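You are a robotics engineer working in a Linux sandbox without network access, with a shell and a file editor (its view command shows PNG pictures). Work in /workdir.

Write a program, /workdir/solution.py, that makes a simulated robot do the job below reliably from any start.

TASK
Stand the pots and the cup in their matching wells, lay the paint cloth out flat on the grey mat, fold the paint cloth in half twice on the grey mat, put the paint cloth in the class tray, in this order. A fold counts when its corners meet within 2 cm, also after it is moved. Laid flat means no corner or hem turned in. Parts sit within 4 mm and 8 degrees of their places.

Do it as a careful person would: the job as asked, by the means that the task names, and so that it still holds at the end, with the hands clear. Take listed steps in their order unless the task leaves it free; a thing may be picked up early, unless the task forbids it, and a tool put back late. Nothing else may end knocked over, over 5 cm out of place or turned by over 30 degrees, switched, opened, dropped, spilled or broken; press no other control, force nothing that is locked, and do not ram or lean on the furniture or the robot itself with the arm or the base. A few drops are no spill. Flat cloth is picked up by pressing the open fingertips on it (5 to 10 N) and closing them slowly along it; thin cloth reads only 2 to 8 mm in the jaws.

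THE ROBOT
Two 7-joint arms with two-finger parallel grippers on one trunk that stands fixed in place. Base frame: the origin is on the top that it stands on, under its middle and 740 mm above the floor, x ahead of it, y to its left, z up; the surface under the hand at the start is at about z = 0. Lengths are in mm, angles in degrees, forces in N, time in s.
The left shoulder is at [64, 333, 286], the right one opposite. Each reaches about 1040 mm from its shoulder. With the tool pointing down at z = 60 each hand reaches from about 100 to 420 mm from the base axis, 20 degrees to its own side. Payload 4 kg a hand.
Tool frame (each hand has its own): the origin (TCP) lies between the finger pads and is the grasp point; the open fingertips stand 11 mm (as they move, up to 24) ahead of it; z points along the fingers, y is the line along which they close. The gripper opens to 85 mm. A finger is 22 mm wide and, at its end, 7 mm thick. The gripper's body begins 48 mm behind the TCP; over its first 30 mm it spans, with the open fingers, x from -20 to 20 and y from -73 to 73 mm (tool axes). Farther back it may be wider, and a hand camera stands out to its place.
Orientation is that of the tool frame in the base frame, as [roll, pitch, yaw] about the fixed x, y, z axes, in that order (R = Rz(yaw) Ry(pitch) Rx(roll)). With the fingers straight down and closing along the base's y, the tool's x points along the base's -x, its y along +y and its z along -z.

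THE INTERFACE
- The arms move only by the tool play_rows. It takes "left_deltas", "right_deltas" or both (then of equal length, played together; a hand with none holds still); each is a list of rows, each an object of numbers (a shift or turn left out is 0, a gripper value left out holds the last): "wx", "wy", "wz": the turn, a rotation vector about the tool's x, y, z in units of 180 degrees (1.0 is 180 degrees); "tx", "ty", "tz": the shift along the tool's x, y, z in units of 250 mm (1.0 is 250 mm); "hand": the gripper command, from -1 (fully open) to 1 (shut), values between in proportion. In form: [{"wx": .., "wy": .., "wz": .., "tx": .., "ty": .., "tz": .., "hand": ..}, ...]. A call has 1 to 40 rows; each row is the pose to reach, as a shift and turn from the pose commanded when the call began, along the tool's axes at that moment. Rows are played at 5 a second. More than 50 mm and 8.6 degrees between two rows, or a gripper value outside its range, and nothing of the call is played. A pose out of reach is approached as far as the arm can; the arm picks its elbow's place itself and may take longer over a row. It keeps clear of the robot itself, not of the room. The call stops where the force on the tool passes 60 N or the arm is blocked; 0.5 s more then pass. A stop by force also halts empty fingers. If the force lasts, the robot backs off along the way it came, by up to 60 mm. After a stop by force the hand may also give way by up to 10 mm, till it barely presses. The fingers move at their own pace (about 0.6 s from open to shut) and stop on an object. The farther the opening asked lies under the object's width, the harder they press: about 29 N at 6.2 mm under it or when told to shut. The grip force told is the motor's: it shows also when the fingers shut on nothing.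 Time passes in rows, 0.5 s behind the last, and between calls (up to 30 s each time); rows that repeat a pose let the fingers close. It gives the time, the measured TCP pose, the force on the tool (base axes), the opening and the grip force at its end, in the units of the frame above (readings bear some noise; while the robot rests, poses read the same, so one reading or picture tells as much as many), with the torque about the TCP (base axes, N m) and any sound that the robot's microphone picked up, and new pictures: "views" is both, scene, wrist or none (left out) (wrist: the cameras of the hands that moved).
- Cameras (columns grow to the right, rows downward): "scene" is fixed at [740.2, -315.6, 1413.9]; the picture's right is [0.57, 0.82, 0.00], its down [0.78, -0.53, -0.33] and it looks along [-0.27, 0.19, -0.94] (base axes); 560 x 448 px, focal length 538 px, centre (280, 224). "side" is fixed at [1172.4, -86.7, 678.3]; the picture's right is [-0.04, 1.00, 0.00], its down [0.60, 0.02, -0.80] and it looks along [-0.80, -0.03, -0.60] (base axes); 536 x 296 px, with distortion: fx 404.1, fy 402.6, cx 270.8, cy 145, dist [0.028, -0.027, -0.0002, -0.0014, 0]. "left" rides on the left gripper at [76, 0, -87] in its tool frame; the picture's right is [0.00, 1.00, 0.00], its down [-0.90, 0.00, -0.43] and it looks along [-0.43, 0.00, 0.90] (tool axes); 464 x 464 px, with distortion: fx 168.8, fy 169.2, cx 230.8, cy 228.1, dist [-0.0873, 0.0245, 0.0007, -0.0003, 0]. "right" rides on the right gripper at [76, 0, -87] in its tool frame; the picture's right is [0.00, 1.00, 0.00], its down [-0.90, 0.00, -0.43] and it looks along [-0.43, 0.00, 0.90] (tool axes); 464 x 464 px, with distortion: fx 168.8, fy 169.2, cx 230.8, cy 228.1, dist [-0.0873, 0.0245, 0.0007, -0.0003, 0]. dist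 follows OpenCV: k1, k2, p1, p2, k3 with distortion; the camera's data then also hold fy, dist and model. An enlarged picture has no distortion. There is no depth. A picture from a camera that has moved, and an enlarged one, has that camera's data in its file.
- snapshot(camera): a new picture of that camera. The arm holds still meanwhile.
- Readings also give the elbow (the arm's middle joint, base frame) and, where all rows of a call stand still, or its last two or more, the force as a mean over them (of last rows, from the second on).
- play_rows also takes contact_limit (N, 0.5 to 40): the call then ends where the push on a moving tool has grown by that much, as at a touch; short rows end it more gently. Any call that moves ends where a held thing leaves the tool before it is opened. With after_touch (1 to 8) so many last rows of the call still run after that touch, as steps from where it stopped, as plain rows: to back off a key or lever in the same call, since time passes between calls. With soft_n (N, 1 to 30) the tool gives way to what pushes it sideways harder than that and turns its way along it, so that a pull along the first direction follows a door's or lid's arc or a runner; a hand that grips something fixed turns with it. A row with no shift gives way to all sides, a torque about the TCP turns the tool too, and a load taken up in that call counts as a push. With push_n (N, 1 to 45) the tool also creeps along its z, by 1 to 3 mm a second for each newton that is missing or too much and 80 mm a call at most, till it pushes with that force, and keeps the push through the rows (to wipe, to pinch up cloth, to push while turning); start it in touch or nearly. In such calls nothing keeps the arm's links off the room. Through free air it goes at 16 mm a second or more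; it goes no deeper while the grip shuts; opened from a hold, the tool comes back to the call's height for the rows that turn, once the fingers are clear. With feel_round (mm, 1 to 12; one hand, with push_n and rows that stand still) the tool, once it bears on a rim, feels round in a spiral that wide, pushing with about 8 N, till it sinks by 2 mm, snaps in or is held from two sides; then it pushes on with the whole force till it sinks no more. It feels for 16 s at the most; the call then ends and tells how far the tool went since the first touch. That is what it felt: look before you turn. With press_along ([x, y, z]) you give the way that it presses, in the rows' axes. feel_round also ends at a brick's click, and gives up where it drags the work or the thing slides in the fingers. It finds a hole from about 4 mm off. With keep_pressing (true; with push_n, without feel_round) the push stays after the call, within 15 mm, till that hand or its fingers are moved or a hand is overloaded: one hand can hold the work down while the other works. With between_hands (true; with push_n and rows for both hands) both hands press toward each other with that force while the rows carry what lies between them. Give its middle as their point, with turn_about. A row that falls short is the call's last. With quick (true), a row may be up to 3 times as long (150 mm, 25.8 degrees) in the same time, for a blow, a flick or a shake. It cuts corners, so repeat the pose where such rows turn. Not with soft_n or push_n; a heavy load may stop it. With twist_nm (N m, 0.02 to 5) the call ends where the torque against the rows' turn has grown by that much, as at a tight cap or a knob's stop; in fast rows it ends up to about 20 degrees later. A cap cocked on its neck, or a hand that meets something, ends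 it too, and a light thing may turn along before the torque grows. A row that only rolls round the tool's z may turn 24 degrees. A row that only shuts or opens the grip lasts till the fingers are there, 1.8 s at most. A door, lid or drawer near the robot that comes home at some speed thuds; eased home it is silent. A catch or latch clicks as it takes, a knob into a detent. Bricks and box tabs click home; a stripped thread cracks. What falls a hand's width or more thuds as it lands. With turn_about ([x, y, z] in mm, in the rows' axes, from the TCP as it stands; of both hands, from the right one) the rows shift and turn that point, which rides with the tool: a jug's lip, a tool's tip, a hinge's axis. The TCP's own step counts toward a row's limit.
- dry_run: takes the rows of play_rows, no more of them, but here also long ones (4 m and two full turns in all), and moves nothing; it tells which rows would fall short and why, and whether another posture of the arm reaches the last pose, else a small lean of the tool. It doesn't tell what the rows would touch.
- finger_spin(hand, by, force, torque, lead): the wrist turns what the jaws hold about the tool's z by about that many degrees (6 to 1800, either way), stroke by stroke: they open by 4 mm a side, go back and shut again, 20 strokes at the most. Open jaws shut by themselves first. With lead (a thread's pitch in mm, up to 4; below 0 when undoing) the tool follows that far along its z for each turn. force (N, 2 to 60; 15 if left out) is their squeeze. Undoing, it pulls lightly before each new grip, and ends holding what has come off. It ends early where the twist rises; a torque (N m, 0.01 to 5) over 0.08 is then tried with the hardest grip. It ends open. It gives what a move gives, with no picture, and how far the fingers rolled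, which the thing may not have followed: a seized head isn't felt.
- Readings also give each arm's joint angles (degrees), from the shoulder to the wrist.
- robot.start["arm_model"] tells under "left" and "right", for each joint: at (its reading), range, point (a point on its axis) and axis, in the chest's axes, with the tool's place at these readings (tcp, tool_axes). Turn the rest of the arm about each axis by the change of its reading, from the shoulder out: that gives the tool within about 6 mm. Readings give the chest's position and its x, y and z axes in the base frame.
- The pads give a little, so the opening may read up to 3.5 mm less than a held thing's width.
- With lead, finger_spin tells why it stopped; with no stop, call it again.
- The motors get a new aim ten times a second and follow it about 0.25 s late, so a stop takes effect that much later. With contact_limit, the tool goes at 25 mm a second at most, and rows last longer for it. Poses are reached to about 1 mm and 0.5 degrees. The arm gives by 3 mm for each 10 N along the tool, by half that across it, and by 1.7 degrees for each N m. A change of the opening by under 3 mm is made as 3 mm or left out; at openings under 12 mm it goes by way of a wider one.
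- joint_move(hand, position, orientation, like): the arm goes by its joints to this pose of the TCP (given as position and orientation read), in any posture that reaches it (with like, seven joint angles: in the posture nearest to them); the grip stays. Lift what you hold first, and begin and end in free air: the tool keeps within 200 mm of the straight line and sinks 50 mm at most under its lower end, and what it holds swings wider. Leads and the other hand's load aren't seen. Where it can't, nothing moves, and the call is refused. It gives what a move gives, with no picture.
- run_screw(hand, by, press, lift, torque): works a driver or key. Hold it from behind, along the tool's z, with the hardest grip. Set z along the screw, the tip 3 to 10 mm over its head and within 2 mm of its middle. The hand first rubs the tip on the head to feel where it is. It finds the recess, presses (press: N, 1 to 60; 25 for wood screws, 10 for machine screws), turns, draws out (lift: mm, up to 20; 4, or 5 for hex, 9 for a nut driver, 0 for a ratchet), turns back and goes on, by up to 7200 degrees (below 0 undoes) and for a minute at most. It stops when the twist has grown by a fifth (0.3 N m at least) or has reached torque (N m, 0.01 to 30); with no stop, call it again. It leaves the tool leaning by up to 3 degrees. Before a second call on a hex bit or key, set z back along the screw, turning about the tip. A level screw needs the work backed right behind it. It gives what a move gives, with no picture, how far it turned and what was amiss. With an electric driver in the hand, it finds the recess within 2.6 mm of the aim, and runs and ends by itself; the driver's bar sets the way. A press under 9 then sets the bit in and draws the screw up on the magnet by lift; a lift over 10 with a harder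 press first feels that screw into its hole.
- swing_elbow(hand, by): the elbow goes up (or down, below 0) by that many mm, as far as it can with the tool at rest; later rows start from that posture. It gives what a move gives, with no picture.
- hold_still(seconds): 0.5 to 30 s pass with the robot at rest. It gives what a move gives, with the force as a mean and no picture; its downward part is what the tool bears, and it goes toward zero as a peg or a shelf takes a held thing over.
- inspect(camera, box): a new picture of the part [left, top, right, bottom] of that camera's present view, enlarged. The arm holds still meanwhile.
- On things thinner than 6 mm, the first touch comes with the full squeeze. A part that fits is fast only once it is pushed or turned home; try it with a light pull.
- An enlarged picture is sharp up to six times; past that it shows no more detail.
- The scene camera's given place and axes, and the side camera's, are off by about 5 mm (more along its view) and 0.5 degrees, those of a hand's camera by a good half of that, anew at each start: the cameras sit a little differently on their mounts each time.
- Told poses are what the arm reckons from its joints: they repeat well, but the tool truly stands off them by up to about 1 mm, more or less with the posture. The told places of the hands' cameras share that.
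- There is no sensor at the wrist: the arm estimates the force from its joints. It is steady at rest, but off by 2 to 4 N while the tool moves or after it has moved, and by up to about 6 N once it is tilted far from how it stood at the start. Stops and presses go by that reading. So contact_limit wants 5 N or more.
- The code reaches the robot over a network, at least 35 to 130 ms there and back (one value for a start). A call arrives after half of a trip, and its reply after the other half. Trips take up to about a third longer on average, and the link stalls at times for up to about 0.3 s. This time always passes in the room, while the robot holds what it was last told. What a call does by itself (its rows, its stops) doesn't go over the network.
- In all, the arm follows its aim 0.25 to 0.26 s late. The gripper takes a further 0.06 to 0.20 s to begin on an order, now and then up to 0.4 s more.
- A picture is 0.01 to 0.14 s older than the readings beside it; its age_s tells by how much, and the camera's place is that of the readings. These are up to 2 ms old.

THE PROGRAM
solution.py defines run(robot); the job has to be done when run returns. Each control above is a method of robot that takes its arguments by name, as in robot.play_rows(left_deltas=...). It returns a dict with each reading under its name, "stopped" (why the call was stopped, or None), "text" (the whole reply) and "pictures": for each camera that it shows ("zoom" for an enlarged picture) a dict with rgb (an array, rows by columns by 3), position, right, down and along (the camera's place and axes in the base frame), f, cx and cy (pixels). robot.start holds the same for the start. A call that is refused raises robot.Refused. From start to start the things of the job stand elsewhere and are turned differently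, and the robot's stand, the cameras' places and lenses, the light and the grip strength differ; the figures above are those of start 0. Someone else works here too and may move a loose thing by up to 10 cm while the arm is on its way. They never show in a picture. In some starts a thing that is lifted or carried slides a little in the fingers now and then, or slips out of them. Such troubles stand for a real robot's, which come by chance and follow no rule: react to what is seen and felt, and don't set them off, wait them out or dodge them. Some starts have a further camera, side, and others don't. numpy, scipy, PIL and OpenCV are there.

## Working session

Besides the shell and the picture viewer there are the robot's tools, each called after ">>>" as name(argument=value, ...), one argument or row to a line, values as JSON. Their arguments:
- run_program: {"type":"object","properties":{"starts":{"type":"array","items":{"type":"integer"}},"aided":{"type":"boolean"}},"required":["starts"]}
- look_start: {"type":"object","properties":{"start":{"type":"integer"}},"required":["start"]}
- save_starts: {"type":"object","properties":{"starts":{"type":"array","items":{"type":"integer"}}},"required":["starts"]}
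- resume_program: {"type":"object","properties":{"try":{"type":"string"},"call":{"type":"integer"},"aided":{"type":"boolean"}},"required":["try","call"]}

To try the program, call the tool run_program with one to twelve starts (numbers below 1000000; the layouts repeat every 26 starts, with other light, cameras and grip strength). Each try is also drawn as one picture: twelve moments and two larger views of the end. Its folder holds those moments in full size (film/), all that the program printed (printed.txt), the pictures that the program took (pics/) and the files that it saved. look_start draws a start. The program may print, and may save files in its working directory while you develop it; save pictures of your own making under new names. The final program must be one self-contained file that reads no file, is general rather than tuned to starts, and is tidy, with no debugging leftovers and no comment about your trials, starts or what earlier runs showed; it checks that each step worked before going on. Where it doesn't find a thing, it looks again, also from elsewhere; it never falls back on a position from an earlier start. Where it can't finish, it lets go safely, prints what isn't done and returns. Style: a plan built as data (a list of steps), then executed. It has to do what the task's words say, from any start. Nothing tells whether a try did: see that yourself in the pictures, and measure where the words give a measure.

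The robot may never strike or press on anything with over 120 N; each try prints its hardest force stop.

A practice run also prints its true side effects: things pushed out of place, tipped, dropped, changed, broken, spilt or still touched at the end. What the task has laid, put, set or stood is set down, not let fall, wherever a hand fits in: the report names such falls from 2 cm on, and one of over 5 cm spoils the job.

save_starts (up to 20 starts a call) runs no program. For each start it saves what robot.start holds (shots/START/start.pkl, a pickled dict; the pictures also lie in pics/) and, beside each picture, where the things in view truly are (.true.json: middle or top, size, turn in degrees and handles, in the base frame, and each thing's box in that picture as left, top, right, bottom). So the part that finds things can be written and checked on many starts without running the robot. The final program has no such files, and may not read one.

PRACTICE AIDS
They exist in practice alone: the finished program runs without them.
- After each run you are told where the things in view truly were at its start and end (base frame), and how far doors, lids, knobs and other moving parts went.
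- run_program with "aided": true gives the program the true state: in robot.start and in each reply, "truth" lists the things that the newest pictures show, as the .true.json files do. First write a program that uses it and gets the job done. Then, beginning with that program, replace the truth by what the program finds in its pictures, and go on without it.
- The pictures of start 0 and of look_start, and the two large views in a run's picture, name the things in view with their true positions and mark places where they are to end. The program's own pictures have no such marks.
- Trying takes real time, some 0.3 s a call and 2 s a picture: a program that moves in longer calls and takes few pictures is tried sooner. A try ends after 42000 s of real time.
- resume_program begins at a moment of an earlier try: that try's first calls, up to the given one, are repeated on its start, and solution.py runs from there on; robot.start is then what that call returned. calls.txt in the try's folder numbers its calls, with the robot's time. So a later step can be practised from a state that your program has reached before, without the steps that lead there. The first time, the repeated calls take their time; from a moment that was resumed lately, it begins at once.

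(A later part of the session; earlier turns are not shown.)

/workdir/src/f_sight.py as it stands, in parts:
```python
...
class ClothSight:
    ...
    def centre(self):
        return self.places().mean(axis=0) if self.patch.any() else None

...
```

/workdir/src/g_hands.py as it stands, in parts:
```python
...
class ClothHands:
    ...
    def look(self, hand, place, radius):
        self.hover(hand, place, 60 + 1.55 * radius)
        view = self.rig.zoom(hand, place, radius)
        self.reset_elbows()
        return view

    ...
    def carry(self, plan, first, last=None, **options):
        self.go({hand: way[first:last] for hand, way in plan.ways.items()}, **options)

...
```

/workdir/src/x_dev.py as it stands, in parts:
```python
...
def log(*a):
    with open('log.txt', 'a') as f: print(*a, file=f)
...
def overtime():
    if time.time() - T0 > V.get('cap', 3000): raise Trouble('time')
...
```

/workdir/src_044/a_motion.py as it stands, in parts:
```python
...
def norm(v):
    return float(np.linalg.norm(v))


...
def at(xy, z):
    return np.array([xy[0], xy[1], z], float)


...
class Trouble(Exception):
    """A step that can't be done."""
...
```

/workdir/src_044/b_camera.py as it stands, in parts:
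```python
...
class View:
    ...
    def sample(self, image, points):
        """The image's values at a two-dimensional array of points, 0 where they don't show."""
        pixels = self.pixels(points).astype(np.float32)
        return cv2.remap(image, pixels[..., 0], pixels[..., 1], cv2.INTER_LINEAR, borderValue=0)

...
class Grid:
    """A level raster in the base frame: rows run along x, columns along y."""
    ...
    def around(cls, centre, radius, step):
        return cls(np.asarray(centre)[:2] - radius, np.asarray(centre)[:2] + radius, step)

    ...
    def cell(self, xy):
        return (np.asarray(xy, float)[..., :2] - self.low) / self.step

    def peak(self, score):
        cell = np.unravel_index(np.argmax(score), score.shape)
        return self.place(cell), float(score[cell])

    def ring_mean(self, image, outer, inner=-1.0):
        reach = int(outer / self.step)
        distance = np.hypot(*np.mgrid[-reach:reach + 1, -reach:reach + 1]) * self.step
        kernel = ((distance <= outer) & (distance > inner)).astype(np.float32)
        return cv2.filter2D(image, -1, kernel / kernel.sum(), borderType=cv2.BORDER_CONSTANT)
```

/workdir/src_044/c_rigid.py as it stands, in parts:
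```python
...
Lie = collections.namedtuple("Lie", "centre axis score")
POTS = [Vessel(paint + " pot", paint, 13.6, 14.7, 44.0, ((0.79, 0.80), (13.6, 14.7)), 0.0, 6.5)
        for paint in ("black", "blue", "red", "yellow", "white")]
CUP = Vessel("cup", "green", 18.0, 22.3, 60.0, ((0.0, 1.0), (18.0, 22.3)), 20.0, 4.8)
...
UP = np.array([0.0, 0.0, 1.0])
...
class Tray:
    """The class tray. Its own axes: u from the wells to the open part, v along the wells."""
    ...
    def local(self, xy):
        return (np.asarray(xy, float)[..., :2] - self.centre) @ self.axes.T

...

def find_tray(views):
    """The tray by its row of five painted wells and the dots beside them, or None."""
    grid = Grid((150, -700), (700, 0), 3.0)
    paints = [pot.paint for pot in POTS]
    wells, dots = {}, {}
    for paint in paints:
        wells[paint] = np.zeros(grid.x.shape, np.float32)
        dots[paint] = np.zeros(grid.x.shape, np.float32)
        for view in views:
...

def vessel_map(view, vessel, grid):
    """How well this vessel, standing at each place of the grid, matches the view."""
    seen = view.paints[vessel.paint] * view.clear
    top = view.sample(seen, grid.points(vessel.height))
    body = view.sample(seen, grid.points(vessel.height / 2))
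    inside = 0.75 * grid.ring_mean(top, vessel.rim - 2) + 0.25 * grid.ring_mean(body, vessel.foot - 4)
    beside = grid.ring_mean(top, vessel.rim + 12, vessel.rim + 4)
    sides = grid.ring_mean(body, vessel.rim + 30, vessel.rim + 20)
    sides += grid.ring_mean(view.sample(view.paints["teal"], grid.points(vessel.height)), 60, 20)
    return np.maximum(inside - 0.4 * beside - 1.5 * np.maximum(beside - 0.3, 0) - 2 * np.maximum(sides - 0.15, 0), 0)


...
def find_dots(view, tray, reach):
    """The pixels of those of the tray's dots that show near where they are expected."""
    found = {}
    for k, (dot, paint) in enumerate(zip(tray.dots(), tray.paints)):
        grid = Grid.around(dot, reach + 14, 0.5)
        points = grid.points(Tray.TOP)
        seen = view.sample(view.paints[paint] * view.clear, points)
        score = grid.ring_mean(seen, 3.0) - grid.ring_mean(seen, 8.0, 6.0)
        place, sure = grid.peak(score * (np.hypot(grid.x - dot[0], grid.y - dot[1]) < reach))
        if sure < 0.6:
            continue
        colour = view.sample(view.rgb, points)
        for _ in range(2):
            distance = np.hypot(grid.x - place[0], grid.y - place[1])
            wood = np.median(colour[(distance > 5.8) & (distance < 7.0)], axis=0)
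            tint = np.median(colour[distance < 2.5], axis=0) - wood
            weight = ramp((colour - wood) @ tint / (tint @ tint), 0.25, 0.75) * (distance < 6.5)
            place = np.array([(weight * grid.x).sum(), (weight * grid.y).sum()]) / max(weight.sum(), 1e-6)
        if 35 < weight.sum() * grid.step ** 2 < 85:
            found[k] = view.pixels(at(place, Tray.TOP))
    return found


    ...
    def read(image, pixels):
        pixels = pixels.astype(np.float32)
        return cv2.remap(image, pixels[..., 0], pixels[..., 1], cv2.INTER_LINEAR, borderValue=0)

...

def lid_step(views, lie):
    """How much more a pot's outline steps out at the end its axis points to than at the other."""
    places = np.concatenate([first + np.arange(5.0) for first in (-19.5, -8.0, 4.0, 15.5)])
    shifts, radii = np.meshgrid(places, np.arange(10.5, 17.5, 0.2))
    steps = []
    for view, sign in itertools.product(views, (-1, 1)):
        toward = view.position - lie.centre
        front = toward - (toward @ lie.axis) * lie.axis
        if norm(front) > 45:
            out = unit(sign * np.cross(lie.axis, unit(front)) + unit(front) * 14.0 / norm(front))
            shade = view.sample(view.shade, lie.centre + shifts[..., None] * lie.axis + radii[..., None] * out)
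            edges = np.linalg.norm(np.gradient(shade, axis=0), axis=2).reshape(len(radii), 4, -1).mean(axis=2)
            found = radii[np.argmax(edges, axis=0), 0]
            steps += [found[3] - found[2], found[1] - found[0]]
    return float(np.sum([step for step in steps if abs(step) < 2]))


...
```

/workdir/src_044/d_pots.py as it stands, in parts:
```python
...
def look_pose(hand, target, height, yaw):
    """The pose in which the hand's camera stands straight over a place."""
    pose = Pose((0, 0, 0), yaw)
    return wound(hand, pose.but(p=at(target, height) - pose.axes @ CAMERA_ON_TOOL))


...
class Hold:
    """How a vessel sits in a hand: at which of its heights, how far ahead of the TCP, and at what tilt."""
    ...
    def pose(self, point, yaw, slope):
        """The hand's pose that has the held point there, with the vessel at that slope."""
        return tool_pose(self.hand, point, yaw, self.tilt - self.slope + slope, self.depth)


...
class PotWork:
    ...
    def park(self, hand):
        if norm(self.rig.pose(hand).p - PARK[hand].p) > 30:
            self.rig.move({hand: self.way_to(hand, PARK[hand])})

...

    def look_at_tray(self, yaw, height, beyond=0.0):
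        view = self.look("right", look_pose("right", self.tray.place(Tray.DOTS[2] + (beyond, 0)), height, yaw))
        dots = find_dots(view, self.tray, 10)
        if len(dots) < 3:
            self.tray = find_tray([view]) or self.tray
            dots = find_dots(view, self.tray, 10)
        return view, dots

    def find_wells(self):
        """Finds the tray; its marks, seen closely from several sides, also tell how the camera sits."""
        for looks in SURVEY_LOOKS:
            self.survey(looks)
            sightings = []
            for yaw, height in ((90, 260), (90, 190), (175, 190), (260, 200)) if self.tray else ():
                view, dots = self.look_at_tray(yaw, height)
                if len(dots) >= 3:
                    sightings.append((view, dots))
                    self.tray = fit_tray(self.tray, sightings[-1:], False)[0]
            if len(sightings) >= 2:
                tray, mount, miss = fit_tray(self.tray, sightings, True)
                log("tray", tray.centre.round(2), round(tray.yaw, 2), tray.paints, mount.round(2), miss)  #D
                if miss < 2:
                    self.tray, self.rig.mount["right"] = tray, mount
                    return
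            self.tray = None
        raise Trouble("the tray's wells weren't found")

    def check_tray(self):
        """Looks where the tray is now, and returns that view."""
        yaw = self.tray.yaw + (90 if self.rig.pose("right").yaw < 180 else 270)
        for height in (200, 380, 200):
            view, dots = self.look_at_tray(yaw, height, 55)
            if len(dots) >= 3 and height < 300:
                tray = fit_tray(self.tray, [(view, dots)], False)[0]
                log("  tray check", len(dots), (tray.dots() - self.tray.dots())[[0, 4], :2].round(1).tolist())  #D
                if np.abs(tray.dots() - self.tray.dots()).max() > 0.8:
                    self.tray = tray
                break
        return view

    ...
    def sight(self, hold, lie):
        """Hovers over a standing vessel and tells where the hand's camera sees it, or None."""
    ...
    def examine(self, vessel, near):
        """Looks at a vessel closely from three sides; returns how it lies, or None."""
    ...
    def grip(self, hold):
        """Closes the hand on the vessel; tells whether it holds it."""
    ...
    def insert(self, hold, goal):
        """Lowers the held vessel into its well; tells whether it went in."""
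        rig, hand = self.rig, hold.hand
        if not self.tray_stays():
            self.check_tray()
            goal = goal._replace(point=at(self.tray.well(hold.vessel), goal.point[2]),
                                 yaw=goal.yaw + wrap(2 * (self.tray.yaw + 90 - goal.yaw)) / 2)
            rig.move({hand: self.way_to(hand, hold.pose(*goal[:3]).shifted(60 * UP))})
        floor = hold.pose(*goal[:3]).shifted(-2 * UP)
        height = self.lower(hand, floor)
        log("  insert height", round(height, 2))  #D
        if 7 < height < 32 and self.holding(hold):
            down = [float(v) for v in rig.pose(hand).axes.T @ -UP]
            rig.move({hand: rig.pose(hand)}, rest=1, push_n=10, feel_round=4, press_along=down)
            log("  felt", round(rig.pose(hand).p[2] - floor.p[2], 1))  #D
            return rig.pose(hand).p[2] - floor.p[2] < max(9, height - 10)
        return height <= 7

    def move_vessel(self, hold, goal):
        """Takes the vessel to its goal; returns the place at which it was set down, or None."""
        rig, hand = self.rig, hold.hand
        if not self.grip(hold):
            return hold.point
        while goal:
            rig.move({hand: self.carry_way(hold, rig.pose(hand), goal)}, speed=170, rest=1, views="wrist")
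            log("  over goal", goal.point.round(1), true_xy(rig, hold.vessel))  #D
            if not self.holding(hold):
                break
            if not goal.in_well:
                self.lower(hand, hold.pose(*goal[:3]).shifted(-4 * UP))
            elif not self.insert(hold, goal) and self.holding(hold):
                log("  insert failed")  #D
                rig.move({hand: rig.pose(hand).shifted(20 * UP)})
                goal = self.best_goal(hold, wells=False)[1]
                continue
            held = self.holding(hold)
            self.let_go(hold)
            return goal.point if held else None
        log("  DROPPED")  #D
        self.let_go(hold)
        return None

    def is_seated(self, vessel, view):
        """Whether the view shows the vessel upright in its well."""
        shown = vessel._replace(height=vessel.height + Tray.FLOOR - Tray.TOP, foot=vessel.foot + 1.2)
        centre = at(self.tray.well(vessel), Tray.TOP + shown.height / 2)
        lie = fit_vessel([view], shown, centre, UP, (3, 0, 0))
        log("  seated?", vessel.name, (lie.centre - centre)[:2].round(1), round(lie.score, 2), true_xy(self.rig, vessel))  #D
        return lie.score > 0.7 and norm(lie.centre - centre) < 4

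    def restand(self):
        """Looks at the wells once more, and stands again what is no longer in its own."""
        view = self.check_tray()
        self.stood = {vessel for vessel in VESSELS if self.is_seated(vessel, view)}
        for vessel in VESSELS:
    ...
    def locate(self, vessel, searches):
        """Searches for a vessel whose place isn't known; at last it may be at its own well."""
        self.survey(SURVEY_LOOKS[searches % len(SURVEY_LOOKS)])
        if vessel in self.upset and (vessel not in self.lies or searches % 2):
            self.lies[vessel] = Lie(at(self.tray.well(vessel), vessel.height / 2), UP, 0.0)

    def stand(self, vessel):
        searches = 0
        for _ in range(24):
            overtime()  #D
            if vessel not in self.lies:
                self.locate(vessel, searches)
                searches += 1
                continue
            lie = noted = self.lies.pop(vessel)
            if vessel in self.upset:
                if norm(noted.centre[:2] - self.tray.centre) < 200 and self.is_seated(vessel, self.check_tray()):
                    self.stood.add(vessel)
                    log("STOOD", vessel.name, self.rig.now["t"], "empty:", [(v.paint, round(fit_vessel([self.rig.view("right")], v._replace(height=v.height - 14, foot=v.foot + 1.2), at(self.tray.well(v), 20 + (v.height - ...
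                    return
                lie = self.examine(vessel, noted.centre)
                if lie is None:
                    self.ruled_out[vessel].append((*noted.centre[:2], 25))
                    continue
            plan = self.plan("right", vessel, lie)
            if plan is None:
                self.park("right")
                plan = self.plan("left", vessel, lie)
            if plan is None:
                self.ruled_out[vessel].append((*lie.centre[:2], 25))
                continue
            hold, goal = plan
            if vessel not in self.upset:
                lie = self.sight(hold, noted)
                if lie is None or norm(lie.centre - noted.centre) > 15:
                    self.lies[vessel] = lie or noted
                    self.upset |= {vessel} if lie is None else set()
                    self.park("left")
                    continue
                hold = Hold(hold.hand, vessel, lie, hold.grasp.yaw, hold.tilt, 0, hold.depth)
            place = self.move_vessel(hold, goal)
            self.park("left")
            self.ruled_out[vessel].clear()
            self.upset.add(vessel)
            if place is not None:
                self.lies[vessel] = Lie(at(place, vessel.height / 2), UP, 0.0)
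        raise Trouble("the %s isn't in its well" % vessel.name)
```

```bash
cd /workdir; cp -r src src_046; python3 - <<'E'
p='src/c_rigid.py'; s=open(p).read()
a=s.index('def find_tray(views):'); b=s.index('def vessel_map(')
s=s[:a]+'''def find_tray(views, known=None):
    """The tray by its row of painted wells and the dots beside them, or None. known is their order, if seen before."""
    grid = Grid((150, -700), (700, 0), 3.0)
    paints = [pot.paint for pot in POTS]
    wells, dots = {}, {}
    for paint in paints + [CUP.paint]:
        wells[paint] = np.zeros(grid.x.shape, np.float32)
        dots[paint] = np.zeros(grid.x.shape, np.float32)
        for view in views:
            seen = view.paints[paint] * view.clear
            floor = view.sample(seen, grid.points(Tray.FLOOR + 2))
            top = view.sample(seen, grid.points(Tray.TOP))
            wells[paint] += np.maximum(grid.ring_mean(floor, 9) - 2 * grid.ring_mean(floor, 32, 26), 0)
            dots[paint] += np.maximum(grid.ring_mean(top, 3.1) - 2 * grid.ring_mean(top, 12, 8), 0)
    allowed = np.array([[not known or known[k] == paint for paint in paints] for k in range(5)])[..., None, None]
    best = (0.0, None)
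    for yaw in np.arange(-45.0, 45.1, 2.5):
        axes = Tray((0, 0), yaw, paints).axes
        middle = Tray.POT_WELLS[2]

        def moved(image, uv):
            return ndimage.shift(image, -np.round((uv - middle) @ axes / grid.step), order=0)

        marks = allowed * np.array([[np.sqrt(moved(wells[p], well) + moved(dots[p], dot)) for p in paints]
                                    for well, dot in zip(Tray.POT_WELLS, Tray.DOTS)])
        place, score = grid.peak(marks.max(axis=1).sum(axis=0) + np.sqrt(moved(wells[CUP.paint], Tray.CUP_WELL)))
        if score > best[0]:
            row, column = np.round(grid.cell(place)).astype(int)
            fit = marks[:, :, row, column]
            order = optimize.linear_sum_assignment(-fit)[1]
            if np.sort(fit[range(5), order])[2 if known else 1] > 0.35:
                best = (score, Tray(place - middle @ axes, yaw, known or [paints[k] for k in order]))
    return best[1]


'''+s[b:]
s=s.replace("        if sure < 0.6:\n            continue","        if sure < 0.25:\n            continue")
s=s.replace('''def lid_step(''','''def stands_out(view, tray, vessel):
    """The share of its paint in that part of a seated vessel's top which shows beside its well."""
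    top = at(tray.well(vessel), Tray.FLOOR + vessel.height)
    points = Grid.around(top, vessel.rim, 1.0).points(top[2])
    behind = points + (points - view.position) * (top[2] - Tray.TOP) / (view.position[2] - top[2])
    part = ((np.linalg.norm(points - top, axis=2) < vessel.rim - 3) & (view.sample(view.clear, points) > 0.99)
            & (np.linalg.norm((behind - top)[..., :2], axis=2) > vessel.rim + 2))
    return float(view.sample(view.paints[vessel.paint], points)[part].sum() / max(part.sum(), 20))


def lid_step(''')
open(p,'w').write(s)

p='src/d_pots.py'; s=open(p).read()
a=s.index('    def look_at_tray('); b=s.index('    def find_wells(')
s=s[:a]+'''    def look_at_tray(self, yaw, height, target=Tray.DOTS[2]):
        view = self.look("right", look_pose("right", self.tray.place(target), height, yaw))
        dots = find_dots(view, self.tray, 10)
        moved = find_tray([view], self.tray.paints) if len(dots) < 3 else None
        if moved and (not dots or len(find_dots(view, moved, 10)) > len(dots)):
            self.tray, dots = moved, find_dots(view, moved, 10)
        return view, dots

'''+s[b:]
s=s.replace('''    def check_tray(self):
        """Looks where the tray is now, and returns that view."""
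        yaw = self.tray.yaw + (90 if self.rig.pose("right").yaw < 180 else 270)
        for height in (200, 380, 200):
            view, dots = self.look_at_tray(yaw, height, 55)
''','''    def check_tray(self, vessel):
        """Looks where the tray is now; returns that view, which shows the vessel's well from the side."""
        yaw = self.tray.yaw + (90 if self.rig.pose("right").yaw < 180 else 270)
        target = (-13.0, (Tray.DOTS[2, 1] + self.tray.local(self.tray.well(vessel))[1]) / 2)
        for height in (200, 380, 200):
            view, dots = self.look_at_tray(yaw, height, target)
''')
s=s.replace("            self.check_tray()\n            goal","            self.check_tray(hold.vessel)\n            goal")
s=s.replace('''        return lie.score > 0.7 and norm(lie.centre - centre) < 4

    def restand(self):
        """Looks at the wells once more, and stands again what is no longer in its own."""
        view = self.check_tray()
''','''        return lie.score > 0.6 and norm(lie.centre - centre) < 4 and stands_out(view, self.tray, vessel) > 0.3

    def in_well(self, vessel, lie):
        seat = at(self.tray.well(vessel), Tray.FLOOR + vessel.height / 2)
        return norm(lie.centre - seat) < 4 and lie.axis[2] > math.cos(math.radians(7))

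    def restand(self):
        """Looks at the wells once more, and stands again what is no longer in its own."""
        view = self.check_tray(POTS[0])
''')
s=s.replace('''(lie.centre - centre)[:2].round(1), round(lie.score, 2), true_xy''','''(lie.centre - centre)[:2].round(1), round(lie.score, 2), round(stands_out(view, self.tray, vessel), 2), true_xy''')
a=s.index('    def stand(self, vessel):')
s=s[:a]+'''    def stand(self, vessel):
        searches = misses = 0
        for _ in range(24):
            overtime()  #D
            if vessel not in self.lies:
                self.locate(vessel, searches)
                searches += 1
                continue
            lie = noted = self.lies.pop(vessel)
            if vessel in self.upset:
                at_tray = norm(noted.centre[:2] - self.tray.centre) < 200
                seated = at_tray and self.is_seated(vessel, self.check_tray(vessel))
                lie = None if seated else self.examine(vessel, noted.centre)
                if seated or lie and lie.score > 0.85 and self.in_well(vessel, lie):
                    self.stood.add(vessel)
                    log("STOOD", vessel.name, self.rig.now["t"])  #D
                    return
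                if lie is None:
                    self.ruled_out[vessel].append((*noted.centre[:2], 25))
                    continue
            plan = self.plan("right", vessel, lie)
            if plan is None:
                self.park("right")
                plan = self.plan("left", vessel, lie)
            if plan is None:
                self.ruled_out[vessel].append((*lie.centre[:2], 25))
                continue
            hold, goal = plan
            if vessel not in self.upset:
                lie = self.sight(hold, noted)
                if lie is None or norm(lie.centre - noted.centre) > 15:
                    self.lies[vessel] = lie or noted
                    self.upset |= {vessel} if lie is None else set()
                    self.park("left")
                    continue
                hold = Hold(hold.hand, vessel, lie, hold.grasp.yaw, hold.tilt, 0, hold.depth)
            if self.grip(hold):
                place = self.carry(hold, goal)
            else:
                misses += 1
                place = hold.point if misses % 2 else None
            self.park("left")
            self.ruled_out[vessel].clear()
            self.upset.add(vessel)
            if place is not None:
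                self.lies[vessel] = Lie(at(place, vessel.height / 2), UP, 0.0)
        raise Trouble("the %s isn't in its well" % vessel.name)
'''
s=s.replace('''    def move_vessel(self, hold, goal):
        """Takes the vessel to its goal; returns the place at which it was set down, or None."""
        rig, hand = self.rig, hold.hand
        if not self.grip(hold):
            return hold.point
''','''    def carry(self, hold, goal):
        """Takes the held vessel to its goal; returns the place at which it was set down, or None."""
        rig, hand = self.rig, hold.hand
''')
open(p,'w').write(s)
E
grep -n "check_tray\|move_vessel\|look_at_tray" src/[a-h]_*.py; grep -h "  examine" runs/0[234]*/log.txt | sed 's/.*examine \([a-z]*\).*score=\([0-9.]*\).*/\1 \2/' | awk '{printf "%s %.2f, ", $1,$2}' | cut -c1-1200; cat src/g_hands.py
```

```text
src/d_pots.py:138:    def look_at_tray(self, yaw, height, target=Tray.DOTS[2]):
src/d_pots.py:152:                view, dots = self.look_at_tray(yaw, height)
src/d_pots.py:165:    def check_tray(self, vessel):
src/d_pots.py:170:            view, dots = self.look_at_tray(yaw, height, target)
src/d_pots.py:353:            self.check_tray(hold.vessel)
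src/d_pots.py:403:        view = self.check_tray(POTS[0])
src/d_pots.py:427:                seated = at_tray and self.is_seated(vessel, self.check_tray(vessel))
src/g_work.py:445:        self.pots.check_tray()
white 0.96, white 1.05, cup 1.09, cup 0.41, cup 0.95, cup 0.92, cup 1.07, cup 0.52, cup 1.10, black 1.31, black 1.16, cup 1.00, cup 0.99, cup 0.99, cup 0.98, black 1.12, black 1.00, black 1.25, blue 1.20, blue 1.14, blue 1.11, cup 0.98, cup 0.97, cup 0.98, cup 0.97, white 0.98, white 1.19, white 1.14, white 1.20, white 1.15, white 1.18, white 1.15, white 1.16, white 1.13, white 1.19, white 1.15, white 1.20, white 1.16, white 1.18, white 1.17, white 1.18, white 1.14, white 1.17, white 1.12, white 1.17, white 1.14, white 1.20, white 1.11, white 1.09, white 1.24, 


TIP = tip_ahead(0)
PINCH_GAP = 50.0
OPEN = ((0, 0, 20), (0, 1, 45), (0, 2, 45), (8, 8, 45), (14, 25, 45), (14, 60, 45))
OPEN_WIDE = ((0, 0, 20), (0, 1, 60), (0, 2, 60), (8, 8, 60), (14, 25, 60), (14, 60, 60))
OPEN_AND_SMOOTH = ((0, 0, 20), (0, 0, 40), (12, -3, 40), (26, -3, 40), (34, 4, 40), (36, 25, 40), (36, 60, 40))
OPEN_OVER_WALL = ((4, 0, 18), (12, 0, 30), (22, 1, 30), (30, 8, 30), (32, 50, 30))
Pinch = collections.namedtuple("Pinch", "xy across force", defaults=(8.0,))
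Move = collections.namedtuple("Move", "cost pinches paths note", defaults=(None,))
Plan = collections.namedtuple("Plan", "cost poses ways move")


class Mishap(Exception):
    """Something that went wrong with the cloth and is put right by starting afresh."""


class NoWay(Mishap):
    """A move that the arms can't make."""


def tip_pose(point, yaw, lean):
    pose = Pose((0, 0, 0), yaw, lean)
    return pose.but(p=point - TIP * pose.axes[:, 2])


def tip_of(pose):
    return pose.p + TIP * pose.axes[:, 2]


def pressed(pose, gap, depth):
    """The pose with the fingertips, at this opening, that much lower than the shut ones were."""
    return pose.shifted((TIP - tip_ahead(gap)) * pose.axes[:, 2] - depth * UP)


def easy(hand, pose):
    """Whether the arm reaches the pose with room to move on in any direction."""
    joints, spare = posture(hand, pose)
    return spare > 9 and joints[3] > 34


def eased(hand, point, yaw, apart=(0.0, 0.0)):
    """The pose with the fingertips at a point that leans as little as the arm's joints allow, or None.

    An upright upper arm lets the elbow wander, so that is worth some more lean."""
    outward, found = unit(point[:2] - SHOULDER[hand][:2]), None
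    for lean in sorted(range(-72, 49, 6), key=abs):
        pose = tip_pose(point, yaw, apart + lean * outward)
        if found and abs(lean) > norm(found.lean - apart) + 20:
            break
        if easy(hand, pose):
            if posture(hand, pose)[0][1] > 5:
                return pose
            found = found or pose
    return found


def raised(hand, pose, height=110.0):
    """The pose with the fingertips lifted to at least this height."""
    tip = tip_of(pose)
    return pose if tip[2] > height else eased(hand, at(tip, height), pose.yaw, pose.lean) or pose.but(z=height + TIP)


def leans_apart(points):
    """How each of two hands that work close together leans away from the other."""
    if len(points) < 2:
        return {hand: np.zeros(2) for hand in points}
    between = (points["left"][:2] - points["right"][:2])
    lean = unit(between) * np.clip((230 - norm(between)) / 6, 0, 20)
    return {"left": lean, "right": -lean}


def follow(starts, paths):
    """Each hand's poses along its path of (fingertip point, turn since the start), or None."""
    ways = {hand: [] for hand in paths}
    for stage in zip(*paths.values()):
        aparts = leans_apart({hand: point for hand, (point, _) in zip(paths, stage)})
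        for hand, (point, turn) in zip(paths, stage):
            ways[hand].append(eased(hand, point, starts[hand].yaw + turn, aparts[hand]))
            if ways[hand][-1] is None:
                return None
    return ways


def camera_over(hand, place, height, aside=(0.0, 0.0)):
    """Poses in which the hand's camera looks down on a place, from that far to the side of it."""
    outward = unit(place - SHOULDER[hand][:2])
    slant = unit(aside) * math.degrees(math.atan2(norm(aside), height))
    options = []
    for lean, turn, beyond in itertools.product(range(-40, 31, 10), (180, 130, 230, 90, 270), range(-210, 141, 70)):
        pose = Pose((0, 0, 0), heading(outward) + turn, slant + lean * outward)
        pose = pose.but(p=at(place + aside + beyond * outward, height) - pose.axes @ CAMERA_ON_TOOL)
        if easy(hand, pose):
            upright = max(10 - posture(hand, pose)[0][1], 0)
            options.append((3 * abs(lean) + 0.2 * abs(turn - 180) + abs(beyond) + 20 * upright, pose))
    return [pose for _, pose in sorted(options, key=lambda option: option[0])]


class ClothHands:
    """Pinches cloth with one hand or both, carries it and lets it go."""

    def __init__(self, rig):
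        self.rig = rig
        self.held = set()
        self.pinning = set()
        self.posts = ROBOT_POSTS
        self.tray = None

    def tip(self, hand):
        return tip_of(self.rig.pose(hand))

    def approach(self, goals):
        """Ways through the air to these poses; a hand that is neither sent nor busy goes out of the way."""
        ways = {}
        for hand in set(HANDS) - self.held - self.pinning:
            here, goal = self.rig.pose(hand), goals.get(hand, PARK[hand])
            if hand in goals or norm(here.p - goal.p) > 30:
                lifted = raised(hand, here)
                ways[hand] = [lifted] + swing(hand, lifted, raised(hand, goal)) + [goal]
        count = max(map(len, ways.values()), default=0)
        return {hand: way[:-1] + way[-1:] * (count + 1 - len(way)) for hand, way in ways.items()}

    def go(self, ways, **options):
        """Moves along the ways; a stop, or cloth that has left the fingers, is a mishap."""
        stopped = ways and self.rig.move(ways, **options)
        lost = {hand for hand in self.held if self.rig.gap(hand) < 0.35}
        self.held -= lost
        if lost or stopped:
            raise Mishap(f"the cloth left the {lost.pop()} hand" if lost else stopped)

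    def hover(self, hand, place, height):
        """Brings the hand's camera over a place, clear of the other hand."""
        self.reset_elbows()
        keeper, aside = self.rig.pose(other(hand)), np.zeros(2)
        if other(hand) in self.held:
            aside = unit(place - keeper.p[:2]) * max(230 - norm(place - keeper.p[:2]), 0)
        for pose in camera_over(hand, place, height, aside):
            if other(hand) not in self.held or room_between(pose, keeper) > 50:
                return self.go(self.approach({hand: pose}), gap=FULL_GAP, rest=1, views="wrist")
        raise NoWay("no hand can look at the cloth")

    def look(self, hand, place, radius):
        self.hover(hand, place, 60 + 1.55 * radius)
        view = self.rig.zoom(hand, place, radius)
        self.reset_elbows()
        return view

    def reset_elbows(self, limit=50):
        """A free arm whose elbow has wandered far to the side goes out of the way and takes it up again."""
        for hand in set(HANDS) - self.held:
            if abs(self.rig.now[hand + "_joint angles"][2]) > limit:
                self.go(self.approach({hand: PARK[hand]}))
                self.rig.reset_elbow(hand, PARK[hand], limit)

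    def pinch_pose(self, hand, pinch, yaw, apart):
        """The pose in which both fingertips bear alike, or None."""
        least, ground = apart @ along(yaw), Tray.FLOOR * self.tray.holds(pinch.xy)
        for tilt in sorted(range(-48, 49, 6), key=lambda tilt: abs(tilt - least)):
            point = at(pinch.xy, ground + 11 * abs(math.sin(math.radians(tilt))))
            pose = wound(hand, tip_pose(point, yaw, tilt * along(yaw)))
            if easy(hand, pose) and clearance(pose, PINCH_GAP, self.posts) > 8:
                return pose
        return None

    def plan(self, moves):
        """The easiest of these moves that the robot can play, if need be with its elbows set right."""
        moves = sorted(moves, key=lambda move: move.cost)
        plan = self.easiest(moves, 0)
        if moves and not plan:
            self.reset_elbows(12)
            plan = self.easiest(moves, 150)
        if not plan:
            raise NoWay("the hands found no way to take the cloth")
        return plan

    def easiest(self, moves, leeway):
        plans = []
        for move in moves:
            if len(plans) >= 6 and move.cost > sorted(plan.cost for plan in plans)[2] + leeway:
                break
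            places = {hand: move.pinches[hand].xy if hand in move.pinches else self.tip(hand) for hand in move.paths}
            for sides in itertools.product((-90, 90), repeat=len(move.pinches)):
                poses = {hand: self.pinch_pose(hand, pinch, pinch.across + side, leans_apart(places)[hand])
                         for (hand, pinch), side in zip(move.pinches.items(), sides)}
                starts = {hand: poses.get(hand, self.rig.pose(hand)) for hand in move.paths}
                ways = None if None in poses.values() else follow(starts, move.paths)
                if ways:
                    strain = self.strain({hand: [starts[hand]] + ways[hand] for hand in ways})
                    plans.append(Plan(move.cost + strain, poses, ways, move))
        failed = collections.Counter()
        for plan in sorted(plans, key=lambda plan: plan.cost):
            start = tuple((hand, *pose.p.round(), round(pose.yaw)) for hand, pose in plan.poses.items())
            if plan.cost < 1000 and failed[start] < (3 if start else 12) and failed.total() < 12:
                log("  plan", len(plans), round(plan.cost), round(plan.move.cost), plan.move.note, {h: (round(p.yaw), p.lean.round().tolist()) for h, p in plan.poses.items()})  #D
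                if self.playable(plan):
                    return plan
                failed[start] += 1
        return None

    def playable(self, plan):
        before = self.approach({hand: pose.shifted(45 * UP) for hand, pose in plan.poses.items()})
        counts = [max(map(len, part.values()), default=0) for part in (before, plan.ways)]
        whole = {}
        for hand in {*before, *plan.ways}:
            way = before.get(hand, [self.rig.pose(hand)] * counts[0]) or [self.rig.pose(hand)]
            way = way + [plan.poses.get(hand, way[-1])]
            whole[hand] = way + plan.ways.get(hand, way[-1:] * counts[1])
        count = min(map(len, whole.values()))
        return self.rig.reachable({hand: way[-count:] for hand, way in whole.items()})

    def strain(self, ways):
        """What speaks against these ways: leans, far turns of the wrists, and hands or arms in each other's way."""
        cost = 0.0
        for hand, way in ways.items():
            cost += norm(way[0].lean) + np.mean([norm(pose.lean) for pose in way]) + norm(way[-1].lean)
            cost += 0.05 * abs(way[0].yaw - self.rig.pose(hand).yaw)
            cost += 0.3 * max(max(-pose.p[1] * np.sign(SHOULDER[hand][1]) + 0.3 * pose.p[2] for pose in way) - 300, 0)
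            cost += 0.3 * max(max(abs(pose.yaw - azimuth(hand, pose) - 180) for pose in way) - 120, 0)
        if len(ways) == 2:
            pairs = list(zip(ways["left"], ways["right"]))
            cost += 0.5 * max(max(right.p[1] - left.p[1] + 40 for left, right in pairs), 0)
            room = min(room_between(*pair) for pair in pairs)
            cost += max(50 - room, 0) + 1000 * (room < 8)
        return cost

    def press(self, tracks):
        """Plays rows of (pose, gap) that keep the fingertips on the table."""
        stopped = self.rig.play(tracks, pressing=True)
        if stopped:
            raise Mishap(stopped)

    def touch_down(self, plan, hovering=None):
        """Sets the open fingertips on the cloth; returns how deep each hand must go to press with its pinch's force."""
        self.go(self.approach({hand: pose.shifted(45 * UP) for hand, pose in plan.poses.items()}), gap=PINCH_GAP)
        self.press({hand: [(pressed(pose, PINCH_GAP, min(depth, -V["hover"] if hand == hovering else 2)), PINCH_GAP)
                           for depth in (-25, -12, -6, -2, 1, 2, 2, 2)] for hand, pose in plan.poses.items()})
        return {hand: 2 + np.clip(0.6 * (pinch.force - self.rig.now[hand + "_ft_force"][2]), -1, 8)
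                for hand, pinch in plan.move.pinches.items()}

    def close(self, poses, depths, toward=np.zeros(2)):
        """Closes the fingers slowly, with their tips kept at these depths. The one on the side "toward" stands still."""
        gaps = (PINCH_GAP, PINCH_GAP, *np.linspace(PINCH_GAP, 13, 7)[1:], 0)
        self.held |= set(poses)
        self.press({hand: [(pressed(pose, gap, depths[hand]).shifted(at(toward * (PINCH_GAP - max(gap, 8)) / 2, 0)), gap)
                           for gap in gaps] for hand, pose in poses.items()})
        log("PINCH", {h: (self.rig.gap(h), round(self.rig.now[h + "_ft_force"][2]), round(depths[h], 1)) for h in poses})  #D
        self.go({})

    def pinch(self, plan):
        """Presses the open fingertips on the cloth and closes them along it."""
        self.close(plan.poses, self.touch_down(plan))

    def pinch_doubled(self, plan, at_crease, back):
        """Pinches doubled cloth at its crease and at its open side.

        There a pinch may leave the lower layer behind. So the crease is pinched first and drawn back, which raises
        both layers between the other hand's fingers."""
        at_hem = other(at_crease)
        crease, hem = plan.poses[at_crease], plan.poses[at_hem]
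        self.close({at_crease: crease}, self.touch_down(plan, at_hem))
        shares = (0, 0.25, 0.5, 0.75, 1, 1)
        self.press({at_crease: [(crease.shifted(at(share * back, V["up"] * min(0.5 + 2 * share, 1))), None) for share in shares],
                    at_hem: [(pressed(hem, PINCH_GAP, -V["hover"]).shifted(at(share * back, 0)), PINCH_GAP) for share in shares]})
        peek(self, "tent", at(tip_of(hem)[:2] + back, 12), 45)  #D
        self.close({at_hem: hem.shifted(at(back, 0))}, {at_hem: -V["hover2"]})
        peek(self, "shut", at(tip_of(hem)[:2] + back, 12), 45)  #D

    def scoop(self, plan, inward):
        """Takes all layers of a stack at its crease: one finger holds it down, the other scrapes in under it."""
        poses = {hand: tip_pose(tip_of(pose) + 4.5 * UP, pose.yaw, pose.lean - 6 * inward) for hand, pose in plan.poses.items()}
        self.close(poses, self.touch_down(plan._replace(poses=poses)), inward)

    def carry(self, plan, first, last=None, **options):
        self.go({hand: way[first:last] for hand, way in plan.ways.items()}, **options)

    def stretch(self, limit):
        """Moves the hands apart till the cloth between them is taut; returns their distance."""
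        between = self.tip("left") - self.tip("right")
        step = unit(between) * max(limit - norm(between), 2) / 2
        self.rig.move({hand: self.rig.pose(hand).shifted(sign * step) for hand, sign in zip(HANDS, (1, -1))},
                      speed=25, contact_limit=6)
        self.go({})
        return norm(self.tip("left") - self.tip("right"))

    def release(self, hands, forward=(0.0, 0.0), steps=OPEN):
        """Opens the fingers and tips what they held over to the front, by steps of (forward, up, gap)."""
        self.held -= set(hands)
        self.rig.play({hand: [(self.rig.pose(hand).shifted(at(np.multiply(forward, away), up)), gap)
                              for away, up, gap in steps] for hand in hands})

    def pin(self, hand, place, shift):
        """Presses the shut fingertips on the cloth; returns the way along which they can draw it by this shift."""
        path = [(at(place + share * shift, 0), 0) for share in (0, 0.5, 1)]
        starts = [wound(hand, Pose(at(place, TIP), self.rig.pose(hand).yaw + turn)) for turn in (0, 40, -40, 90, -90)]
        for ways in filter(None, (follow({hand: start}, {hand: path}) for start in starts)):
            way = [pose.shifted((np.abs(pose.axes[2, :2]) @ (11, 7) - 1.8) * UP) for pose in ways[hand]]
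            self.go(self.approach({hand: way[0].shifted(12 * UP)}), gap=0)
            self.go({hand: way[0]}, speed=25, pressing=True)
            self.pinning.add(hand)
            return way[1:]
        raise NoWay("the hands found no way to draw the cloth")

    def draw(self, ways):
        """Draws the pinned cloth along the table and lifts the fingertips off it."""
        self.go(ways, speed=70, rest=1, pressing=True)
        self.pinning.clear()
        self.go({hand: [way[-1].shifted(up * UP) for up in (10, 50)] for hand, way in ways.items()})


def room_between(left, right):
    """The least room between the two hands."""
    balls = hand_balls(50)
    centres = [pose.p + balls[:, :3] @ pose.axes.T for pose in (left, right)]
    return float((np.linalg.norm(centres[0][:, None] - centres[1], axis=2) - balls[:, 3:] - balls[:, 3]).min())
```

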